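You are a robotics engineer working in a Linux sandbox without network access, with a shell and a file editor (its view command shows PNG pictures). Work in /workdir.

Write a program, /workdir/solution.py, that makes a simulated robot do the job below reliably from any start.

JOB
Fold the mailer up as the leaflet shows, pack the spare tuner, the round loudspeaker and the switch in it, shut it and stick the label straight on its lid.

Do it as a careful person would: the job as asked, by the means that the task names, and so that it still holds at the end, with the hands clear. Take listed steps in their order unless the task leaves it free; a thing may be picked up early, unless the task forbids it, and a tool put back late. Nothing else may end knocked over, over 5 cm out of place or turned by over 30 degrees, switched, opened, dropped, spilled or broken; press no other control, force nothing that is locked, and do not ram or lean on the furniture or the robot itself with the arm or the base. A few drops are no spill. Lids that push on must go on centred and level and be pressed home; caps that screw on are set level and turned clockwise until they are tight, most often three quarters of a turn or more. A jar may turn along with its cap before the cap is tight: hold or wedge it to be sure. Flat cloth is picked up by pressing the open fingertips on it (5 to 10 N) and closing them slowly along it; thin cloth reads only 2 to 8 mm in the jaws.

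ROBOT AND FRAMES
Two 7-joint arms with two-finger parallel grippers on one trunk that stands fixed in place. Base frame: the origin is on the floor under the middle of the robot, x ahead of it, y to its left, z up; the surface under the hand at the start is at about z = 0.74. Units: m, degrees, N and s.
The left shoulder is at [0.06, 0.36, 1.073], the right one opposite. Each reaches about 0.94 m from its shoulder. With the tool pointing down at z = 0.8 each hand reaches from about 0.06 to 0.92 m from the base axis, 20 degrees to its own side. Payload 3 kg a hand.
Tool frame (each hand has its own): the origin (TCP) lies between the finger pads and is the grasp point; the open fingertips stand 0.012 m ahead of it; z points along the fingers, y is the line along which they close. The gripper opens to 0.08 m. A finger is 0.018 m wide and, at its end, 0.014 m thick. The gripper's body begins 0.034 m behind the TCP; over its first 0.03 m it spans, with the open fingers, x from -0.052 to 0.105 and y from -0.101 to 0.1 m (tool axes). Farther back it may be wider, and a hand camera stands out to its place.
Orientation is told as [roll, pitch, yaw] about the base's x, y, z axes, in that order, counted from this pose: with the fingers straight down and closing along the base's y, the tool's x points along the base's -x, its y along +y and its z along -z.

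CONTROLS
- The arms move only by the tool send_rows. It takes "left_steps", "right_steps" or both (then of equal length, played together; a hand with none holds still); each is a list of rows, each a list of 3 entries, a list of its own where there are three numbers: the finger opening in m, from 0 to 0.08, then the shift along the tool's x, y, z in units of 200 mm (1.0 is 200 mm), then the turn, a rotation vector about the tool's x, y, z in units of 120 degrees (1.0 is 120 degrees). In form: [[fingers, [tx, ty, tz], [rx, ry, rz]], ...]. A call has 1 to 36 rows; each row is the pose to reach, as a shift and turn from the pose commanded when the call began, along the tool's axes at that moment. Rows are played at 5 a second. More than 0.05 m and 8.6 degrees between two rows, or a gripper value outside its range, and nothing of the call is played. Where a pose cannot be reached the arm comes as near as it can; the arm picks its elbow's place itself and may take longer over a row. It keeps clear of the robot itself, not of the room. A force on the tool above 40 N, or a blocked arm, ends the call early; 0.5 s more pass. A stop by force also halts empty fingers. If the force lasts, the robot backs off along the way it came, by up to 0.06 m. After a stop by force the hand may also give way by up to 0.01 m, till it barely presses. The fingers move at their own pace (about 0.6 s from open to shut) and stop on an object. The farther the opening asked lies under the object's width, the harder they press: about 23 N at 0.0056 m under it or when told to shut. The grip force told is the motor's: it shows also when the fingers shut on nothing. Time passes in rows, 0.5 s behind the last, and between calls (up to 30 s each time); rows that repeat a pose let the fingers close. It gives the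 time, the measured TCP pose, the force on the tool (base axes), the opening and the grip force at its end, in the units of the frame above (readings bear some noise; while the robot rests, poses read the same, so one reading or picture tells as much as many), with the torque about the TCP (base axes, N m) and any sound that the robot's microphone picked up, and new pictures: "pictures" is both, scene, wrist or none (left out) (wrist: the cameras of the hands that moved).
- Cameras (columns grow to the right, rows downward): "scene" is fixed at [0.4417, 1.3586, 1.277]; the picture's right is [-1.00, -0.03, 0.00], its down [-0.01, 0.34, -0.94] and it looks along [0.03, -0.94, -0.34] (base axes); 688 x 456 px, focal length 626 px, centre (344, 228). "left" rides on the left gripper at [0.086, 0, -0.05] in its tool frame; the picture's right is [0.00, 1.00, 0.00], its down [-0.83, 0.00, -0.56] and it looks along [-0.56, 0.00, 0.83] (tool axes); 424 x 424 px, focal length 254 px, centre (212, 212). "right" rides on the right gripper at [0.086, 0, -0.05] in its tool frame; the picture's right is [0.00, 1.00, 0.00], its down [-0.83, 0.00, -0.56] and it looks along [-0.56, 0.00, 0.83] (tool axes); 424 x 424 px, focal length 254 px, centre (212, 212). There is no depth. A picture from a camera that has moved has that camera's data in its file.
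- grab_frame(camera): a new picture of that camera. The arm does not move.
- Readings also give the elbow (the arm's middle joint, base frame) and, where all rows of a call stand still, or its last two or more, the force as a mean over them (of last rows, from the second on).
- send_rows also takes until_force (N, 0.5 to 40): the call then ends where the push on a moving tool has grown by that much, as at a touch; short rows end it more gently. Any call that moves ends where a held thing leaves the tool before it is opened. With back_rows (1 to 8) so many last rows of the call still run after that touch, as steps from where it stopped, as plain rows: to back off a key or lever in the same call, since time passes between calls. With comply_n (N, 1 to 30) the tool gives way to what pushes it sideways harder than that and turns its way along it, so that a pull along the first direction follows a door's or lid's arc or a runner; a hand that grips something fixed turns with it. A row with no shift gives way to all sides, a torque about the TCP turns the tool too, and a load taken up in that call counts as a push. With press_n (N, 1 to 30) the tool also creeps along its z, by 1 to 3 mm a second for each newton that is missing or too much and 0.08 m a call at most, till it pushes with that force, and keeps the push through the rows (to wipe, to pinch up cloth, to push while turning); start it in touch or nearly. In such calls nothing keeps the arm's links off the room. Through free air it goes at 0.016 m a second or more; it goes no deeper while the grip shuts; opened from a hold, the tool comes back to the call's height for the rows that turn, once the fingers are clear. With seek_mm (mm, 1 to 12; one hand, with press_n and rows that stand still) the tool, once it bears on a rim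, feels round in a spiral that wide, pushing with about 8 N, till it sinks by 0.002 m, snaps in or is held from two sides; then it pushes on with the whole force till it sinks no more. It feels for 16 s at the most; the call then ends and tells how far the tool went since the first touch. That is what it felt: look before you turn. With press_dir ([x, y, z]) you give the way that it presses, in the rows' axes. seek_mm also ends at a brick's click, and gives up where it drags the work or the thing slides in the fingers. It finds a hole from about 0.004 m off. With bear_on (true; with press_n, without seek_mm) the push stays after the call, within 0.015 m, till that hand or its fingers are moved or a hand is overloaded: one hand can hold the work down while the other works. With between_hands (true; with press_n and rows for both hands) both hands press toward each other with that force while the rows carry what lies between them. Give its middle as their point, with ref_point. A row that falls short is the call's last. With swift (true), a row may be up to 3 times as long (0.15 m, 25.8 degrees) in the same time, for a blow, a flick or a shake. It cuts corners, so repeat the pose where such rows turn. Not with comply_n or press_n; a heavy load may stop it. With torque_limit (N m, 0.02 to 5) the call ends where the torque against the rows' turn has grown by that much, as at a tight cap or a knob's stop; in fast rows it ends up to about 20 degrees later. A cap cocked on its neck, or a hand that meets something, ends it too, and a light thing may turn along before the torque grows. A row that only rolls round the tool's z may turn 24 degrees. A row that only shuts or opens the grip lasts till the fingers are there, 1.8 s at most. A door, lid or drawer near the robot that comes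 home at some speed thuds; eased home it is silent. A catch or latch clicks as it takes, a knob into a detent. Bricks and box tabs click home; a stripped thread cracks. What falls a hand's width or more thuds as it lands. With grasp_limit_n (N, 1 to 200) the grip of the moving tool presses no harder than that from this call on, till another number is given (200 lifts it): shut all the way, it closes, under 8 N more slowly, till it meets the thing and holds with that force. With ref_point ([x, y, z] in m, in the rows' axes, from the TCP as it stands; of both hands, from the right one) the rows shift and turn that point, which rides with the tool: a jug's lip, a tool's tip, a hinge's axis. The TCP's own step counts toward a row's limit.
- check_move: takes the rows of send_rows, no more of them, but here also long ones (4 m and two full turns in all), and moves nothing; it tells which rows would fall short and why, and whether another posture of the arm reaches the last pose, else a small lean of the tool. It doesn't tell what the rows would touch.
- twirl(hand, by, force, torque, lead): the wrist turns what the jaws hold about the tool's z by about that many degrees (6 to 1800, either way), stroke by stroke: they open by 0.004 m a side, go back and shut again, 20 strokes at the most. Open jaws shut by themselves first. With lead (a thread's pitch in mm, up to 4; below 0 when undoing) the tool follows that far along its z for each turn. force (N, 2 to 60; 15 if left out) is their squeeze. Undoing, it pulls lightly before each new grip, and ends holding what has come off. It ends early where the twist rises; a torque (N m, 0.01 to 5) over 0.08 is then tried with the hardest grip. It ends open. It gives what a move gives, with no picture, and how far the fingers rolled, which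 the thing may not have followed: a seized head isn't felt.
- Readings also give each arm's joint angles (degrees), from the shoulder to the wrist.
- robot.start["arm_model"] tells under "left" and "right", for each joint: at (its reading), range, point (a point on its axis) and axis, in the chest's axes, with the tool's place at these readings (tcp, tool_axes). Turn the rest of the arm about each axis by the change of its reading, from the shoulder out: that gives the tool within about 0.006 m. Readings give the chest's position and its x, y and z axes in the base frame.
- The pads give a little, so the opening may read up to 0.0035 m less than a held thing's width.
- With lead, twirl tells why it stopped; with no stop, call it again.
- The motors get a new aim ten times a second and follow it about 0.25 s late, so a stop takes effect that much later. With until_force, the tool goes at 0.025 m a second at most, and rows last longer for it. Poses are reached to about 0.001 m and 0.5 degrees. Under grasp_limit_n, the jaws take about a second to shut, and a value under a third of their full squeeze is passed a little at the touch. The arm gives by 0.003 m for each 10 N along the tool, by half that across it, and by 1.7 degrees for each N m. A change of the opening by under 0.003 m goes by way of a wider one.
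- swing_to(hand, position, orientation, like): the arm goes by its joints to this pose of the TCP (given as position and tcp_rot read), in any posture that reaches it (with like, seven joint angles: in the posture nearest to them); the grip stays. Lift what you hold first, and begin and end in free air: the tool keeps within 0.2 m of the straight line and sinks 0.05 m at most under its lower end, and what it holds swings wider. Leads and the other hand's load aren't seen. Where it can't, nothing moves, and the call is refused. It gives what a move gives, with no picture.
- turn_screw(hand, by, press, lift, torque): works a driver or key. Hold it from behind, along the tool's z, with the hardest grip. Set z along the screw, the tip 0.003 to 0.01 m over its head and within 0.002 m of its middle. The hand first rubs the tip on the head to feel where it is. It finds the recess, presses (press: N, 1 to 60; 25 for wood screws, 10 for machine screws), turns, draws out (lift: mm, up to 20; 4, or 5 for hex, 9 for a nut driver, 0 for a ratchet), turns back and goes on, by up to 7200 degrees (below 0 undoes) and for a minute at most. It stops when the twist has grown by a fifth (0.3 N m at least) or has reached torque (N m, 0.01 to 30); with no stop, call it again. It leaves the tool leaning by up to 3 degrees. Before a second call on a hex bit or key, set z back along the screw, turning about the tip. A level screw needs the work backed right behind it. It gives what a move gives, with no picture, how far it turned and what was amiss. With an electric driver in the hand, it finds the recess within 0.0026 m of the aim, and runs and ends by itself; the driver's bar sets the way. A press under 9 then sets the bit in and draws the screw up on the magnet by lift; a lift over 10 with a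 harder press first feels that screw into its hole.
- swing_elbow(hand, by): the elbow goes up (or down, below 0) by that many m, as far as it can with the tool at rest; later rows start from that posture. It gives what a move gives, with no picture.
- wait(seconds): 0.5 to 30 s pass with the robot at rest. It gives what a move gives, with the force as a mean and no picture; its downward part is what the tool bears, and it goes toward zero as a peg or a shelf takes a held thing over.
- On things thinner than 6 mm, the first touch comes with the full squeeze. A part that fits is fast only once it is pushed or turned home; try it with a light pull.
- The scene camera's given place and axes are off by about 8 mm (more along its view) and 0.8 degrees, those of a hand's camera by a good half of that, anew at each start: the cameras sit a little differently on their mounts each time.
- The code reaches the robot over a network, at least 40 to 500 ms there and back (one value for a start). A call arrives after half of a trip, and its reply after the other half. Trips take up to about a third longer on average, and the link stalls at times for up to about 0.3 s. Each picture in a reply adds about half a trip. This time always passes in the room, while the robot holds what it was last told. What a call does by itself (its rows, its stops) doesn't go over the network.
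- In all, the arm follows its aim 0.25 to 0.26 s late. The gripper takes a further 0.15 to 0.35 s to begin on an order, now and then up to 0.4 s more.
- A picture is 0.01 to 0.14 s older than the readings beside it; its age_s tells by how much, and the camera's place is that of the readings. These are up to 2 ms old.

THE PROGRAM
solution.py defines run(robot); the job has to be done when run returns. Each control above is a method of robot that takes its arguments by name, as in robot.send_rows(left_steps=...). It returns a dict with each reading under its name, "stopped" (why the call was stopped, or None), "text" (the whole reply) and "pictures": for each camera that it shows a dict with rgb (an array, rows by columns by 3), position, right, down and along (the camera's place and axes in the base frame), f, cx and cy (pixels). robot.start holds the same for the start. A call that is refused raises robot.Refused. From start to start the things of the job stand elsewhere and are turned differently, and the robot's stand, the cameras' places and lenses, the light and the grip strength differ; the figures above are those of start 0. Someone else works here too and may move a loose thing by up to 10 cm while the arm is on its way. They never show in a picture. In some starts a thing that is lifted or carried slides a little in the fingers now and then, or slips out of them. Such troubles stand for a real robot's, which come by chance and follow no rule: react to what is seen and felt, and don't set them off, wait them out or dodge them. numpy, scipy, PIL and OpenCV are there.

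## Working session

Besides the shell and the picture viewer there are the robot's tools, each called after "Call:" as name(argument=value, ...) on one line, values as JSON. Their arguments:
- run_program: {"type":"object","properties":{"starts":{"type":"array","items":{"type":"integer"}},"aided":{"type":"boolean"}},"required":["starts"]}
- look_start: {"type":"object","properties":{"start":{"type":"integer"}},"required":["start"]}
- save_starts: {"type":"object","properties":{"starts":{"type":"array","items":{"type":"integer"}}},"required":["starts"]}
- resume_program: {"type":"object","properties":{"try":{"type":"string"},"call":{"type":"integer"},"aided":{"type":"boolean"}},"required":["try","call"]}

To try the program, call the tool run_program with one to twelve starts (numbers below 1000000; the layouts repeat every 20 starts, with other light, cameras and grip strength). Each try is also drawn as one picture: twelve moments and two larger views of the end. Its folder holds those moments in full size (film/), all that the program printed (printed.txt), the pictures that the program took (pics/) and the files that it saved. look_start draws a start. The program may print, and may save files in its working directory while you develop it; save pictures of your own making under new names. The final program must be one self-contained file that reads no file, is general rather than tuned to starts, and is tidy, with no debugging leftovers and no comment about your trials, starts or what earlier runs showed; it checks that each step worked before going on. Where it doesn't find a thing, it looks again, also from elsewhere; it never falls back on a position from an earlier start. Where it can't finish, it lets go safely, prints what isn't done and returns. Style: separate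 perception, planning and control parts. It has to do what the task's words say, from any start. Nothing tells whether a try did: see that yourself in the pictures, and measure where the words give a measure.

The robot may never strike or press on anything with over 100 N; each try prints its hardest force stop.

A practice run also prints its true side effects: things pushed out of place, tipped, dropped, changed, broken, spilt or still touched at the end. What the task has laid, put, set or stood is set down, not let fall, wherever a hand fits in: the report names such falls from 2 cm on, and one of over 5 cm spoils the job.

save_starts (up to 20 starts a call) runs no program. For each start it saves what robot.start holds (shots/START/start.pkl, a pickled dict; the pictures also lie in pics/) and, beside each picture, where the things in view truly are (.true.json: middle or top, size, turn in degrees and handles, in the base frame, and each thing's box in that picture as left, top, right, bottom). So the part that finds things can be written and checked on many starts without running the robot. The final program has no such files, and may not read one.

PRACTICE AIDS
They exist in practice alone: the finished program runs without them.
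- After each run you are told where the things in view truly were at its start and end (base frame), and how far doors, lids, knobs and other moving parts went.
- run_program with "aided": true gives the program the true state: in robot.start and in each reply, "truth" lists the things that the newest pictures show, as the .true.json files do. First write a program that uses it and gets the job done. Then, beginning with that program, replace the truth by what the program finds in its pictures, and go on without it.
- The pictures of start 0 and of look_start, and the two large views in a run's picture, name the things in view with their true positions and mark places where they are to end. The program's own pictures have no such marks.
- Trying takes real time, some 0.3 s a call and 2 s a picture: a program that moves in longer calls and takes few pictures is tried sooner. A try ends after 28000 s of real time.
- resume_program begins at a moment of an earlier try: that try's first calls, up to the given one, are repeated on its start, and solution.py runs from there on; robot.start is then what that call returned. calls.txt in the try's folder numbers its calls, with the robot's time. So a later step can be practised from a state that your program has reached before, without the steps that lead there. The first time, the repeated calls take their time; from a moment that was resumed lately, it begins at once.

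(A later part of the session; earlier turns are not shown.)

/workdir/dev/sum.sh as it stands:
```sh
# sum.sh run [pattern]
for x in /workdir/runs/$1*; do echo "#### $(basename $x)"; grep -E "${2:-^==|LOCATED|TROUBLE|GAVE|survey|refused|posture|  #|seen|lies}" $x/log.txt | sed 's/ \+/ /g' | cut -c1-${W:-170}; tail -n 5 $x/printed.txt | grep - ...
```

Call:
run_program(starts=[10,0,12,16], aided=true)

```text
start 10: the program ran to its end; ended at 999 s after 419 calls; force stops 0; side effects: pc switch was dropped, not set down; switch was let fall 9 cm into its place; picture: runs/067_start10/film.png
truly, at the start (base frame, m): mailer middle [0.482, -0.186, 0.741], turned -10.0 degrees; spare tuner middle [0.616, 0.339, 0.753], turned 98.0 degrees; mailer inside top [0.482, -0.182, 0.743], turned -10.0 degrees; round loudspeaker middle [0.631, 0.26, 0.757], turned 8.0 degrees; switch middle [0.643, 0.181, 0.755], turned 8.0 degrees; label middle [0.456, -0.449, 0.815], turned -75.0 degrees; mailer right front ear middle [0.578, -0.285, 0.741], turned to -0.0 degrees (shut 90.0, open 0.0); mailer right outer wall middle [0.601, -0.208, 0.741], turned to -0.0 degrees (shut 90.0, open 0.0); mailer right wall top middle [0.631, -0.214, 0.741], turned to 0.0 degrees (shut 90.0, open 0.0); mailer front wall middle [0.467, -0.265, 0.741], turned to 0.0 degrees (shut 90.0, open 0.0); mailer right inner wall middle [0.661, -0.219, 0.741], turned to 0.0 degrees (shut 90.0, open 0.0); label feeder middle [0.504, -0.437, 0.777], turned -75.0 degrees; mailer right back ear middle [0.607, -0.128, 0.741], turned to 0.0 degrees (shut 90.0, open 0.0); mailer back wall middle [0.496, -0.106, 0.741], turned to -0.0 degrees (shut 90.0, open 0.0); order board middle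 [0.631, 0.26, 0.743], turned 8.0 degrees; mailer left front ear middle [0.356, -0.244, 0.741], turned to -0.0 degrees (shut 90.0, open 0.0)
truly, at the end (base frame, m): mailer middle [0.436, -0.21, 0.741], turned -84.0 degrees; spare tuner middle [0.436, -0.162, 0.75], turned 91.0 degrees; mailer inside top [0.44, -0.21, 0.743], turned -84.0 degrees; round loudspeaker middle [0.45, -0.21, 0.754], turned 5.0 degrees; switch middle [0.486, -0.065, 0.749], turned 57.0 degrees; label middle [0.456, -0.449, 0.815], turned -75.0 degrees; mailer tuck flap middle [0.491, -0.204, 0.924], turned to 1.0 degrees (shut 90.0, open 0.0); mailer left lid wing middle [0.479, -0.103, 0.849], turned to 1.5 degrees (shut 90.0, open 0.0); mailer lid middle [0.491, -0.204, 0.848], turned to 1.1 degrees (shut 90.0, open 0.0); mailer right lid wing middle [0.502, -0.306, 0.849], turned to 0.6 degrees (shut 90.0, open 0.0); mailer left wall top middle [0.426, -0.121, 0.796], turned to 92.7 degrees (shut 90.0, open 0.0); mailer back wall middle [0.49, -0.204, 0.769], turned to 88.6 degrees (shut 90.0, open 0.0); mailer left inner wall middle [0.427, -0.124, 0.769], turned to 86.5 degrees (shut 90.0, open 0.0); mailer left outer wall middle [0.426, -0.117, 0.769], turned to 89.5 degrees (shut 90.0, open 0.0); mailer right wall top middle [0.446, -0.3, 0.797], turned to 87.8 degrees (shut 90.0, open 0.0); mailer front wall middle [0.383, -0.216, 0.769], turned to 89.9 degrees (shut 90.0, open 0.0)
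truly, parts that move: mailer right front ear turns from 90 (shut) to 0 (open) degrees: -0 at the start, -1 to 161.4 on the way, 89.5 at the end; mailer right outer wall turns from 90 (shut) to 0 (open) degrees: -0 at the start, -0 to 90.7 on the way, 89.5 at the end; mailer right wall top turns from 90 (shut) to 0 (open) degrees: 0 at the start, 0 to 89.3 on the way, 87.8 at the end; mailer front wall turns from 90 (shut) to 0 (open) degrees: 0 at the start, 0 to 141 on the way, 89.9 at the end; mailer right inner wall turns from 90 (shut) to 0 (open) degrees: 0 at the start, 0 to 114.9 on the way, 91.4 at the end; mailer right back ear turns from 90 (shut) to 0 (open) degrees: 0 at the start, -1.2 to 157.8 on the way, 89.4 at the end; mailer back wall turns from 90 (shut) to 0 (open) degrees: -0 at the start, -0.1 to 88.8 on the way, 88.6 at the end; mailer left front ear turns from 90 (shut) to 0 (open) degrees: -0 at the start, -9.7 to 160.1 on the way, 89.5 at the end
pack the loudspeaker: the left hand does not hold the loudspeaker

start 0: the program ran to its end; ended at 743 s after 285 calls; force stops 0; side effects: none; picture: runs/067_start0/film.png
truly, at the start (base frame, m): mailer middle [0.497, 0.007, 0.741], turned 40.0 degrees; spare tuner middle [0.531, 0.332, 0.753], turned -83.0 degrees; mailer inside top [0.495, 0.01, 0.743], turned 40.0 degrees; round loudspeaker middle [0.517, 0.411, 0.757], turned -173.0 degrees; switch middle [0.507, 0.491, 0.755], turned -173.0 degrees; label middle [0.452, -0.247, 0.815], turned -80.0 degrees; order board middle [0.517, 0.411, 0.743], turned -173.0 degrees; mailer left outer wall middle [0.405, -0.071, 0.741], turned to -0.0 degrees (shut 90.0, open 0.0); mailer left wall top middle [0.382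, -0.091, 0.741], turned to 0.0 degrees (shut 90.0, open 0.0); mailer left back ear middle [0.359, -0.006, 0.741], turned to 0.0 degrees (shut 90.0, open 0.0); mailer left inner wall middle [0.359, -0.111, 0.741], turned to 0.0 degrees (shut 90.0, open 0.0); mailer left front ear middle [0.463, -0.127, 0.741], turned to -0.0 degrees (shut 90.0, open 0.0); mailer right lid wing middle [0.47, 0.196, 0.741], turned to 0.0 degrees (shut 90.0, open 0.0); mailer back wall middle [0.445, 0.069, 0.741], turned to -0.0 degrees (shut 90.0, open 0.0); mailer front wall middle [0.55, -0.054, 0.741], turned to 0.0 degrees (shut 90.0, open 0.0); mailer left lid wing middle [0.315, 0.064, 0.741], turned to 0.0 degrees (shut 90.0, open 0.0)
truly, at the end (base frame, m): mailer middle [0.44, 0.099, 0.793], turned -113.0 degrees; spare tuner middle [0.531, 0.332, 0.753], turned -83.0 degrees; mailer inside top [0.442, 0.098, 0.79], turned -113.0 degrees; round loudspeaker middle [0.517, 0.411, 0.757], turned -173.0 degrees; switch middle [0.507, 0.491, 0.755], turned -173.0 degrees; label middle [0.448, -0.249, 0.815], turned -76.0 degrees; order board middle [0.517, 0.411, 0.743], turned -173.0 degrees; mailer front wall middle [0.451, 0.094, 0.855], turned to 82.7 degrees (shut 90.0, open 0.0); mailer left inner wall middle [0.515, 0.265, 0.794], turned to 1.2 degrees (shut 90.0, open 0.0); mailer right front ear middle [0.422, 0.008, 0.833], turned to 88.7 degrees (shut 90.0, open 0.0); mailer left wall top middle [0.501, 0.238, 0.794], turned to 1.2 degrees (shut 90.0, open 0.0); mailer right inner wall middle [0.452, -0.019, 0.808], turned to 68.9 degrees (shut 90.0, open 0.0); mailer left front ear middle [0.494, 0.176, 0.833], turned to 84.7 degrees (shut 90.0, open 0.0); mailer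 right wall top middle [0.43, -0.036, 0.805], turned to 36.8 degrees (shut 90.0, open 0.0); mailer left outer wall middle [0.488, 0.21, 0.794], turned to 1.1 degrees (shut 90.0, open 0.0); mailer right outer wall middle [0.415, -0.011, 0.799], turned to 50.6 degrees (shut 90.0, open 0.0)
truly, parts that move: mailer left outer wall turns from 90 (shut) to 0 (open) degrees: -0 at the start, -0 to 1.1 on the way, 1.1 at the end; mailer left wall top turns from 90 (shut) to 0 (open) degrees: 0 at the start, -0.3 to 1.2 on the way, 1.2 at the end; mailer left back ear turns from 90 (shut) to 0 (open) degrees: 0 at the start, -3.5 to 159.7 on the way, 92.9 at the end; mailer left inner wall turns from 90 (shut) to 0 (open) degrees: 0 at the start, -0.4 to 1.2 on the way, 1.2 at the end; mailer left front ear turns from 90 (shut) to 0 (open) degrees: -0 at the start, -1 to 160.9 on the way, 84.7 at the end; mailer right lid wing turns from 90 (shut) to 0 (open) degrees: 0 at the start, -1.9 to 1.2 on the way, 1.2 at the end; mailer back wall turns from 90 (shut) to 0 (open) degrees: -0 at the start, -0.1 to 90.9 on the way, 82.3 at the end; mailer front wall turns from 90 (shut) to 0 (open) degrees: 0 at the start, 0 to 138.7 on the way, 82.7 at the end
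raise the back wall: not as it should be: back wall

start 12: the program ran to its end; ended at 769 s after 293 calls; force stops 0; side effects: none; picture: runs/067_start12/film.png
truly, at the start (base frame, m): mailer middle [0.318, -0.031, 0.741], turned -105.0 degrees; spare tuner middle [0.32, 0.278, 0.753], turned -85.0 degrees; mailer inside top [0.321, -0.032, 0.743], turned -105.0 degrees; round loudspeaker middle [0.308, 0.358, 0.757], turned -175.0 degrees; switch middle [0.299, 0.437, 0.755], turned -175.0 degrees; mailer lid middle [0.472, -0.073, 0.741], turned to -0.0 degrees (shut 90.0, open 0.0); mailer left lid wing middle [0.5, 0.025, 0.741], turned to 0.0 degrees (shut 90.0, open 0.0); mailer tuck flap middle [0.546, -0.093, 0.741], turned to -0.0 degrees (shut 90.0, open 0.0); mailer back wall middle [0.396, -0.053, 0.741], turned to -0.0 degrees (shut 90.0, open 0.0); mailer left back ear middle [0.424, 0.057, 0.741], turned to 0.0 degrees (shut 90.0, open 0.0); mailer right lid wing middle [0.447, -0.172, 0.741], turned to 0.0 degrees (shut 90.0, open 0.0); mailer right back ear middle [0.365, -0.162, 0.741], turned to 0.0 degrees (shut 90.0, open 0.0); mailer leaflet middle [0.735, 0.023, 0.873], turned -82.0 degrees; mailer left outer wall middle [0.349, 0.085, 0.741], turned to -0.0 degrees (shut 90.0, open 0.0); mailer left wall top middle [0.357, 0.115, 0.741], turned to 0.0 degrees (shut 90.0, open 0.0); mailer right outer wall middle [0.286, -0.148, 0.741], turned to -0.0 degrees (shut 90.0, open 0.0)
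truly, at the end (base frame, m): mailer middle [0.358, -0.041, 0.794], turned -66.0 degrees; spare tuner middle [0.32, 0.278, 0.753], turned -85.0 degrees; mailer inside top [0.36, -0.04, 0.79], turned -66.0 degrees; round loudspeaker middle [0.308, 0.358, 0.757], turned -175.0 degrees; switch middle [0.299, 0.437, 0.755], turned -175.0 degrees; label middle [0.33, -0.374, 0.815], turned -106.0 degrees; mailer right front ear middle [0.414, -0.116, 0.834], turned to 89.1 degrees (shut 90.0, open 0.0); mailer front wall middle [0.371, -0.036, 0.856], turned to 81.5 degrees (shut 90.0, open 0.0); order board middle [0.308, 0.358, 0.743], turned -175.0 degrees; mailer right inner wall middle [0.453, -0.112, 0.807], turned to 67.4 degrees (shut 90.0, open 0.0); mailer right wall top middle [0.451, -0.14, 0.804], turned to 38.6 degrees (shut 90.0, open 0.0); mailer right outer wall middle [0.422, -0.134, 0.799], turned to 51.8 degrees (shut 90.0, open 0.0); mailer left inner wall middle [0.288, 0.127, 0.795], turned to 1.0 degrees (shut 90.0, open 0.0); mailer left wall top middle [0.299, 0.098, 0.794], turned to 1.2 degrees (shut 90.0, open 0.0); mailer left front ear middle [0.341, 0.051, 0.834], turned to 85.4 degrees (shut 90.0, open 0.0); mailer right back ear middle [0.43, -0.11, 0.765], turned to 85.7 degrees (shut 90.0, open 0.0)
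truly, parts that move: mailer lid turns from 90 (shut) to 0 (open) degrees: -0 at the start, -0 to 12.3 on the way, 0.1 at the end; mailer left lid wing turns from 90 (shut) to 0 (open) degrees: 0 at the start, 0 to 1.2 on the way, 1.2 at the end; mailer tuck flap turns from 90 (shut) to 0 (open) degrees: -0 at the start, -0 to 2.4 on the way, 0.9 at the end; mailer back wall turns from 90 (shut) to 0 (open) degrees: -0 at the start, -0 to 90.9 on the way, 77.2 at the end; mailer left back ear turns from 90 (shut) to 0 (open) degrees: 0 at the start, -2.9 to 159.1 on the way, 93.2 at the end; mailer right lid wing turns from 90 (shut) to 0 (open) degrees: 0 at the start, -1.6 to 1.9 on the way, 0.9 at the end; mailer right back ear turns from 90 (shut) to 0 (open) degrees: 0 at the start, -1.2 to 159.4 on the way, 85.7 at the end; mailer left outer wall turns from 90 (shut) to 0 (open) degrees: -0 at the start, -0 to 1.2 on the way, 1.2 at the end
raise the back wall: not as it should be: back wall

start 16: the program crashed; ended at 1070 s after 448 calls; force stops 0; side effects: pc mailer flap is still touched; pc mailer left side is still touched; pc mailer left inner is still touched; picture: runs/067_start16/film.png
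truly, at the start (base frame, m): mailer middle [0.436, -0.097, 0.741], turned -15.0 degrees; spare tuner middle [0.423, 0.311, 0.753], turned -158.0 degrees; mailer inside top [0.437, -0.093, 0.743], turned -15.0 degrees; round loudspeaker middle [0.495, 0.346, 0.757], turned 112.0 degrees; switch middle [0.569, 0.377, 0.755], turned 112.0 degrees; label middle [0.436, -0.42, 0.815], turned -99.0 degrees; mailer right outer wall middle [0.553, -0.127, 0.741], turned to -0.0 degrees (shut 90.0, open 0.0); mailer right wall top middle [0.583, -0.135, 0.741], turned to 0.0 degrees (shut 90.0, open 0.0); mailer right front ear middle [0.525, -0.203, 0.741], turned to -0.0 degrees (shut 90.0, open 0.0); mailer right inner wall middle [0.612, -0.143, 0.741], turned to 0.0 degrees (shut 90.0, open 0.0); mailer right back ear middle [0.566, -0.048, 0.741], turned to 0.0 degrees (shut 90.0, open 0.0); mailer front wall middle [0.415, -0.175, 0.741], turned to 0.0 degrees (shut 90.0, open 0.0); mailer back wall middle [0.456, -0.018, 0.741], turned to -0.0 degrees (shut 90.0, open 0.0); order board middle [0.495, 0.346, 0.743], turned 112.0 degrees; mailer right lid wing middle [0.575, 0.033, 0.741], turned to 0.0 degrees (shut 90.0, open 0.0); mailer tuck flap middle [0.496, 0.132, 0.741], turned to -0.0 degrees (shut 90.0, open 0.0)
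truly, at the end (base frame, m): mailer middle [0.571, 0.119, 0.741], turned -80.0 degrees; spare tuner middle [0.568, 0.162, 0.75], turned -81.0 degrees; mailer inside top [0.575, 0.12, 0.743], turned -80.0 degrees; round loudspeaker middle [0.583, 0.117, 0.754], turned 137.0 degrees; switch middle [0.568, 0.066, 0.752], turned -171.0 degrees; label middle [0.436, -0.42, 0.815], turned -99.0 degrees; mailer left inner wall middle [0.556, 0.205, 0.769], turned to 88.4 degrees (shut 90.0, open 0.0); mailer left outer wall middle [0.555, 0.211, 0.769], turned to 89.6 degrees (shut 90.0, open 0.0); mailer left wall top middle [0.555, 0.208, 0.796], turned to 92.1 degrees (shut 90.0, open 0.0); mailer tuck flap middle [0.598, 0.124, 0.915], turned to 48.2 degrees (shut 90.0, open 0.0); mailer right lid wing middle [0.614, 0.045, 0.848], turned to 94.3 degrees (shut 90.0, open 0.0); mailer lid middle [0.62, 0.128, 0.848], turned to 2.9 degrees (shut 90.0, open 0.0); mailer left lid wing middle [0.586, 0.204, 0.848], turned to 93.9 degrees (shut 90.0, open 0.0); mailer front wall middle [0.519, 0.11, 0.769], turned to 89.9 degrees (shut 90.0, open 0.0); mailer back wall middle [0.624, 0.129, 0.769], turned to 90.9 degrees (shut 90.0, open 0.0); mailer right wall top middle [0.587, 0.031, 0.797], turned to 81.6 degrees (shut 90.0, open 0.0)
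truly, parts that move: mailer right outer wall turns from 90 (shut) to 0 (open) degrees: -0 at the start, -0 to 90.6 on the way, 89.5 at the end; mailer right wall top turns from 90 (shut) to 0 (open) degrees: 0 at the start, 0 to 84.5 on the way, 81.6 at the end; mailer right front ear turns from 90 (shut) to 0 (open) degrees: -0 at the start, -6.7 to 161.4 on the way, 89.5 at the end; mailer right inner wall turns from 90 (shut) to 0 (open) degrees: 0 at the start, 0 to 114.6 on the way, 97.5 at the end; mailer right back ear turns from 90 (shut) to 0 (open) degrees: 0 at the start, -1.2 to 156.8 on the way, 89.5 at the end; mailer front wall turns from 90 (shut) to 0 (open) degrees: 0 at the start, 0 to 139.5 on the way, 89.9 at the end; mailer back wall turns from 90 (shut) to 0 (open) degrees: -0 at the start, -0 to 91.1 on the way, 90.9 at the end; mailer right lid wing turns from 90 (shut) to 0 (open) degrees: 0 at the start, 0 to 160.7 on the way, 94.3 at the end
Traceback (most recent call last):
  File "solution.py", line 1790, in run
    mark(job, s[0]); job.attempt(*s)
                     ~~~~~~~~~~~^^^^
  File "solution.py", line 1644, in attempt
    action()
    ~~~~~~^^
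  File "solution.py", line 1538, in crease_tuck
    self.go({'right': path[:3:-1]})
    ~~~~~~~^^^^^^^^^^^^^^^^^^^^^^^^
  File "solution.py", line 1092, in go
    stopped = self.arms.move({hand: self.box.place(path) for hand, path in paths.items()}, **options)
  File "solution.py", line 1029, in move
    reply = self.note(self.robot.send_rows(**steps, **options))
                      ~~~~~~~~~~~~~~~~~~~~^^^^^^^^^^^^^^^^^^^^
Refused: row 1 steps farther than a row can; nothing moved
```

```bash
cd /workdir; W=200 sh dev/sum.sh 067 'BAD|TROUBLE|GAVE|refused|check|  #|seen|lies|clicks|^== end' | grep -v "held thing left\|heard"
```

```text
#### 067_start0
[277] LOCATED 0.33 d(-39.7,26.0,11.9) fw=83/107 row=51/48 rwt=37/90 riw=69/90 BAD BOX
[285] LOCATED 0.33 d(-23.5,-28.2,5.8) row=51/76 rwt=37/90 riw=69/90 BAD BOX
GAVE UP the mailer is not to be made out
#### 067_start10
 clicks 2
 clicks 2
 seen loudspeaker [-0. 0.1 0. ] 20.7
TROUBLE the left hand does not hold the loudspeaker [-44.9 56.2 55.1 117.8 -84.8 46.7 93.6] [ 0.7 -39.2 0.5 157.2 0.3 62. -0.1]
 seen loudspeaker [0.8 1. 0. ] -2.5
 lies loudspeaker [4.5 8.1 3. ] 93
 seen tuner [-4. 0.7 0. ] 179.4
 lies tuner [-42.3 -4.5 3. ] -91
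 seen switch [-9.1 -0.2 0. ] -0.4
TROUBLE the left hand does not hold the switch [-18.2 49.3 61.7 122.4 -58.2 35.7 79.3] [ 0.6 -39.2 0.5 157.2 0.3 62. -0.1]
[411] LOCATED 0.26 d(108.0,7.3,13.0) BAD BOX
[419] LOCATED 0.47 d(62.0,0.5,-0.6) BAD BOX
GAVE UP the mailer is not to be made out
#### 067_start12
[116] LOCATED 0.59 d(-1.4,-8.6,1.6) l=0/44 tf=0/-20 bw=19/-29 BAD BOX
[285] LOCATED 0.35 d(-24.8,-12.7,3.3) row=52/-21 riw=67/90 rwt=39/90 BAD BOX
[293] LOCATED 0.29 d(40.2,-10.7,-1.7) row=52/73 riw=67/90 rwt=39/90 BAD BOX
GAVE UP the mailer is not to be made out
#### 067_start16
 clicks 2
 clicks 2
 seen loudspeaker [-1.2 0.5 0. ] -125.7
 lies loudspeaker [5.5 8.6 3. ] -145
 seen tuner [-6.1 0.2 0. ] -179.5
 lies tuner [-43.5 4.1 3. ] 88
 seen switch [-8.3 0.3 0. ] 0.5
 lies switch [ 52.3 -13.8 3. ] -92
```

```bash
cd /workdir && ls && ls dev src && wc -l src/*.py && cat src/ctl.py && cat src/geom.py
```

```text
dev
old
pics
runs
shots
solution.py
src
start0
view
dev:
build.py
cal.py
cal2.py
clear.py
dbg.py
dry.py
dryall.sh
ed.py
hinges.py
last.sh
lib.py
looks.py
lv.sh
maps.py
matplotlib_free.py
mk.py
mont.py
pl.py
rect.py
rooms.pkl
rooms.py
sum.sh
summ.py
t1.py
t2.py
t3.py
x0.py
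x1.py
x2.py
x3.py
x4.py
x5.py
x6.py
x7.py
x8.py

src:
ctl.py
geom.py
percep.py
plan.py
steps.py
  115 src/ctl.py
  226 src/geom.py
  258 src/percep.py
  471 src/plan.py
  606 src/steps.py
 1676 total


class Trouble(Exception):
    """A step didn't go as it should."""


class Arms:
    """Drives both arms along paths of poses in the base frame and keeps track of their aims."""

    def __init__(self, robot):
        self.robot = robot
        self.reading = robot.start
        self.clicks = 0
        self.aim = {}
        for hand in HANDS:
            self.aim[hand] = self.pose(hand)

    def note(self, reply):
        if 'left_position' in reply:
            self.reading = reply
        self.clicks += str(reply.get('heard', '')).count('click')
        return reply

    def pose(self, hand):
        """The measured pose."""
        point = vec(*self.reading[hand + '_position']) * 1000
        level = Rotation.from_euler('xyz', self.reading[hand + '_tcp_rot'], degrees=True)
        posture = (level * Rotation.from_euler('z', 180, degrees=True)).as_euler('ZYX', degrees=True)
        known = hand in self.aim
        posture[0] = wrap(posture[0], self.aim[hand][3] if known else wrist_middle(hand, point))
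        return np.r_[point, posture, self.aim[hand][6] if known else min(80.0, self.opening(hand))]

    def opening(self, hand):
        return self.reading[hand + '_gripper_width'] * 1000

    def force(self, hand):
        return vec(*self.reading.get(hand + '_mean force', self.reading[hand + '_ft_force']))

    def rows(self, paths, speed, spin):
        """Each hand's poses at five a second; the hands pass their waypoints together."""
        now = {hand: self.aim[hand] for hand in paths}
        rows = {hand: [] for hand in paths}
        for k in range(max(len(path) for path in paths.values())):
            goal, count = {}, 1
            for hand, path in paths.items():
                goal[hand] = path[min(k, len(path) - 1)].copy()
                goal[hand][3] = wrap(goal[hand][3], now[hand][3])
                step = goal[hand] - now[hand]
                seconds = max(np.linalg.norm(step[:3]) / speed, np.linalg.norm(step[3:6]) / spin)
                count = max(count, int(np.ceil(5 * seconds - 1e-6)))
            for hand in paths:
                part = np.linspace(now[hand], goal[hand], count + 1)[1:]
                part[:, 6] = goal[hand][6]
                rows[hand].extend(part)
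            now = goal
        return rows

    def steps(self, hand, rows):
        start, axes = self.aim[hand][:3], tool_axes(self.aim[hand][3:6])
        return [[float(row[6]) / 1000, (axes.T @ (row[:3] - start) / 200).tolist(),
                 (Rotation.from_matrix(axes.T @ tool_axes(row[3:6])).as_rotvec(degrees=True) / 120).tolist()]
                for row in rows]

    def move(self, paths, speed=200.0, spin=35.0, rest=0, **options):
        """Play the hands' paths together; tell why the move was stopped, or None."""
        paths = {hand: np.atleast_2d(np.array(path, float)) for hand, path in paths.items()}
        rows = {hand: part + part[-1:] * rest for hand, part in self.rows(paths, speed, spin).items()}
        total, done = len(next(iter(rows.values()))), 0
        while done < total:
            count = min(36, total - done)
            while any(np.abs(part[done + count - 1] - self.aim[hand])[3:6].sum() > 160 for hand, part in rows.items()):
                count -= 1
            steps = {hand + '_steps': self.steps(hand, part[done:done + count]) for hand, part in rows.items()}
            reply = self.note(self.robot.send_rows(**steps, **options))
            stopped = reply['stopped'] or next((key for key in reply if 'out of reach' in key), None)
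            slack = re.search(r'row (\d+).*left the tool', stopped or '')
            done += min(count, int(slack[1])) if slack else count
            for hand, part in rows.items():
                self.aim[hand] = part[done - 1].copy()
                if stopped:
                    self.aim[hand] = self.pose(hand)
            if stopped and not slack:
                return stopped
        return None

    def can_follow(self, hand, path):
        rows = self.rows({hand: np.array(path)}, 500, 150)[hand]
        reply = self.robot.check_move(**{hand + '_steps': self.steps(hand, rows[:36])})
        if 'short' in reply['text']: log('   check', hand, reply['text'][:260])
        return 'would fall short' not in reply['text']

    def wait(self, seconds):
        for part in np.diff(span(0, seconds, 30)):
            self.note(self.robot.wait(seconds=float(part)))

    def look(self, camera):
        return self.note(self.robot.grab_frame(camera=camera))['pictures'][camera]

    def joints(self, hand):
        return np.array(self.reading[hand + '_joint angles'])

    def swing(self, hand, pose, joints):
        """Go by the joints to a pose, in the posture nearest to these angles; tell whether there was a way."""
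        level = Rotation.from_euler('ZYX', pose[3:6], degrees=True) * Rotation.from_euler('z', 180, degrees=True)
        try:
            reply = self.note(self.robot.swing_to(hand=hand, position=(pose[:3] / 1000).tolist(), like=joints.tolist(),
                                                  orientation=level.as_euler('xyz', degrees=True).tolist()))
        except self.robot.Refused as refusal:
            log('   refused', hand, str(refusal)[:150])
            return False
        self.aim[hand] = np.r_[pose[:6], self.aim[hand][6]]
        if reply['stopped']:
            self.aim[hand] = self.pose(hand)
            raise Trouble(reply['stopped'])
        return True
import re
from contextlib import suppress
from functools import partial

import cv2
import numpy as np
from scipy import ndimage, optimize
from scipy.spatial.transform import Rotation

TABLE = 740.0
HANDS = ('left', 'right')
SIDE = {'left': -1, 'right': 1}
OTHER = {'left': 'right', 'right': 'left'}
SHOULDER = {'left': (60.0, 360.0), 'right': (60.0, -360.0)}
FLIP = np.diag([1.0, -1.0, -1.0])


def vec(*values):
    return np.array(values, float)


def sin(degrees):
    return np.sin(np.radians(degrees))


def cos(degrees):
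    return np.cos(np.radians(degrees))


def bearing(v):
    return np.degrees(np.arctan2(v[1], v[0]))


def wrap(angle, middle=0.0, period=360.0):
    """The angle, shifted by whole periods to lie nearest to middle."""
    return (angle - middle + period / 2) % period - period / 2 + middle


def span(first, last, step):
    """Evenly spaced values from first to last, at most step apart."""
    return np.linspace(first, last, max(1, int(np.ceil(abs(last - first) / step))) + 1)


def turn(axis, degrees):
    return cv2.Rodrigues(np.asarray(axis, float) * np.radians(degrees))[0]


def yaw_matrix(degrees):
    return turn((0, 0, 1), degrees)


def tool_axes(posture):
    """Tool axes for (azimuth of the camera's side, pitch towards that side, roll)."""
    return Rotation.from_euler('ZYX', posture, degrees=True).as_matrix() @ FLIP


def posture_of(axes):
    return Rotation.from_matrix(axes @ FLIP).as_euler('ZYX', degrees=True)


def make_pose(point, posture, grip, at=(0, 0, 0)):
    """The pose [x, y, z, azimuth, pitch, roll, grip] that puts the tool's point `at` on `point`."""
    return np.r_[np.asarray(point, float) - tool_axes(posture) @ np.asarray(at, float), posture, grip]


def shifted(pose, x=0.0, y=0.0, z=0.0, grip=None):
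    pose = pose + vec(x, y, z, 0, 0, 0, 0)
    if grip is not None:
        pose[..., 6] = grip
    return pose


def swung(pose, pivot, axis, degrees):
    """The pose, turned about an axis through the pivot."""
    rotation = turn(axis, degrees)
    return np.r_[pivot + rotation @ (pose[:3] - pivot), posture_of(rotation @ tool_axes(pose[3:6])), pose[6]]


class Frame:
    """A level frame: an origin and a yaw in the robot's base frame."""

    def __init__(self, origin, yaw):
        self.origin, self.yaw = np.array(origin, float), float(yaw)
        self.axes = yaw_matrix(yaw)

    def to_base(self, points):
        return np.asarray(points, float) @ self.axes.T + self.origin

    def to_local(self, points):
        return (np.asarray(points, float) - self.origin) @ self.axes

    def place(self, poses):
        """Poses of this frame as poses of the base frame."""
        poses = np.array(poses, float)
        poses[..., :3] = self.to_base(poses[..., :3])
        poses[..., 3] += self.yaw
        return poses

    def moved(self, x=0.0, y=0.0, z=0.0, yaw=0.0):
        """This frame, shifted along its own axes and turned."""
        return Frame(self.to_base((x, y, z)), self.yaw + yaw)

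    def local(self, poses):
        poses = np.array(poses, float)
        poses[..., :3] = self.to_local(poses[..., :3])
        poses[..., 3] -= self.yaw
        return poses


# The blank lies in its own frame: origin under the middle of the base, y towards the lid.
CARD = 3.0
BASE_X, BASE_Y, WALL, EAR_X, TOP, INNER = 93.2, 53.5, 55.0, 90.0, 6.9, 52.0
LID_Y, TUCK_Y, TUCK, WING_X = 108.5, 212.0, 48.0, 82.0
SIDE_WALL, LID_TOP = 9.5, 55.5
LABEL_X, LABEL_Y = 40.0, 33.0


def mirrored(half):
    return half + [(-x, y) for x, y in reversed(half) if x]


def panel_table():
    """Per panel: its parent, a point of its crease, the way it extends, and its flat outline."""
    ear = [(90, 55.3), (134.5, 55.3), (138.5, 59), (138.5, 90), (114, 104.1), (90, 105.6)]
    panels = {
        'base': (None, (0, 0), (0, 1), mirrored([(93.2, -53.5), (93.2, 53.5)])),
        'front wall': ('base', (0, -53.5), (0, -1),
                       mirrored([(0, -97), (8, -100), (11, -108), (90, -108), (90, -53.5)])),
        'back wall': ('base', (0, 53.5), (0, 1), mirrored([(90, 53.5), (90, 108.5)])),
        'lid': ('back wall', (0, 108.5), (0, 1), mirrored([(82, 108.5), (82, 212)])),
        'tuck flap': ('lid', (0, 212), (0, 1),
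                      mirrored([(76.7, 212), (76.7, 238), (74.3, 249), (66.5, 257), (55.5, 259.8)])),
    }
    for name, s in SIDE.items():
        side = {
            'front ear': ('front wall', 90, [(x, -y) for x, y in ear]),
            'back ear': ('back wall', 90, ear),
            'outer wall': ('base', 93.2, [(93.2, -54.3), (148.2, -54.3), (148.2, 54.3), (93.2, 54.3)]),
            'wall top': (name + ' outer wall', 148.2, [(148.2, -50), (155.1, -50), (155.1, 50), (148.2, 50)]),
            'inner wall': (name + ' wall top', 155.1,
                           [(155.1, -50), (207.4, -47.5), (207.4, 47.5), (155.1, 50)]),
            'lid wing': ('lid', 82, [(82, 112), (90, 113), (97, 116), (104, 122), (112, 131),
                                     (127.1, 154), (127.1, 188.6), (82, 205)]),
        }
        for part, (parent, crease, outline) in side.items():
            panels[f'{name} {part}'] = (parent, (s * crease, 0), (s, 0), [(s * x, y) for x, y in outline])
    return panels


PANELS = panel_table()


class Shape:
    """Slabs that are hinged to each other, and the blend of log colours in which they stand out."""

    def __init__(self, panels, thickness, blend, spacing, levels=()):
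        self.panels, self.thickness, self.blend = panels, thickness, np.float32(blend)
        self.corners, self.rims = {}, {}
        for name, (_, _, _, outline) in panels.items():
            corners, rim = np.array(outline, float), []
            low, high = dict(levels).get(name, (0, thickness))
            for first, last in zip(corners, np.roll(corners, -1, 0)):
                length = np.linalg.norm(last - first)
                count = max(1, round(length / spacing))
                for point in first + np.outer(np.arange(0.5, count) / count, last - first):
                    rim.append([(*point, low), (*point, high), (*point + (last - first) / length, high)])
            self.rims[name] = np.array(rim)
            self.corners[name] = np.array([[(*point, z) for point in corners] for z in (low, high)])
        self.owner = np.repeat(list(panels), [len(rim) for rim in self.rims.values()])

    def bent(self, points, angles):
        """Each panel's points, where these crease angles put them."""
        motions = {None: (np.eye(3), np.zeros(3))}
        for name, (parent, crease, outward, _) in self.panels.items():
            rotation, shift = motions[parent]
            own = turn((outward[1], -outward[0], 0), angles.get(name, 0.0))
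            pivot = vec(*crease, self.thickness / 2)
            motions[name] = rotation @ own, shift + rotation @ (pivot - own @ pivot)
        return {name: flat @ motions[name][0].T + motions[name][1] for name, flat in points.items()}


def slab(outline, thickness, blend, spacing):
    return Shape({'slab': (None, (0, 0), (0, 1), outline)}, thickness, blend, spacing)


def solid(blend, *pieces):
    """A rigid shape of upright prisms: each an outline, its lower level and its upper one."""
    return Shape({k: (None, (0, 0), (0, 1), outline) for k, (outline, _, _) in enumerate(pieces)}, 0, blend, 3,
                 {k: levels for k, (_, *levels) in enumerate(pieces)})


def oblong(width, first, last):
    return mirrored([(width / 2, first), (width / 2, last)])


def disc(radius):
    return [(radius * cos(angle), radius * sin(angle)) for angle in range(0, 360, 12)]


class Thing:
    """A shape at a place, with the angles of its creases."""

    def __init__(self, shape, frame, angles=()):
        self.shape, self.frame, self.angles = shape, frame, dict(angles)

    def rims(self):
        """Along every panel's rim: a point of its lower face, one of its upper face, and the next one there."""
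        return self.frame.to_base(np.concatenate(list(self.shape.bent(self.shape.rims, self.angles).values())))

    def faces(self):
        return [self.frame.to_base(faces) for faces in self.shape.bent(self.shape.corners, self.angles).values()]


BRIGHT_TAN, TAN, RED = (-3, 7, -3), (-5, 10.3, -5), (5, -5, 0)
LIGHT, WHITE, GREY, DULL = (0.3, 0.4, 0.3), (0, 0, 1), (-1.5, 0, 1.5), (-4, 3.3, 0.4)
BLANK = Shape(PANELS, CARD, BRIGHT_TAN, 6)
MAILER = Shape(PANELS, CARD, TAN, 6)
BOARD = slab(oblong(150, -120, 120), 6, BRIGHT_TAN, 8)
LABEL = slab(oblong(80, -33, 33), 0.3, WHITE, 3)
FEEDER = slab(oblong(120, -8.4, 109.6), 75, GREY, 6)
LEAFLET, LEAFLET_SLOPE = slab(oblong(420, 0, 328), 2, WHITE, 10), 54.0
PART_SHAPES = {
    'loudspeaker': solid(DULL, (disc(24), 0, 2), (disc(15.5), 2, 22)),
    'tuner': solid(DULL, (oblong(59.5, -19.5, 19.5), 0, 15)),
    'switch': solid(DULL, (oblong(34.5, -10.7, 10.7), 0, 19)),
}
```

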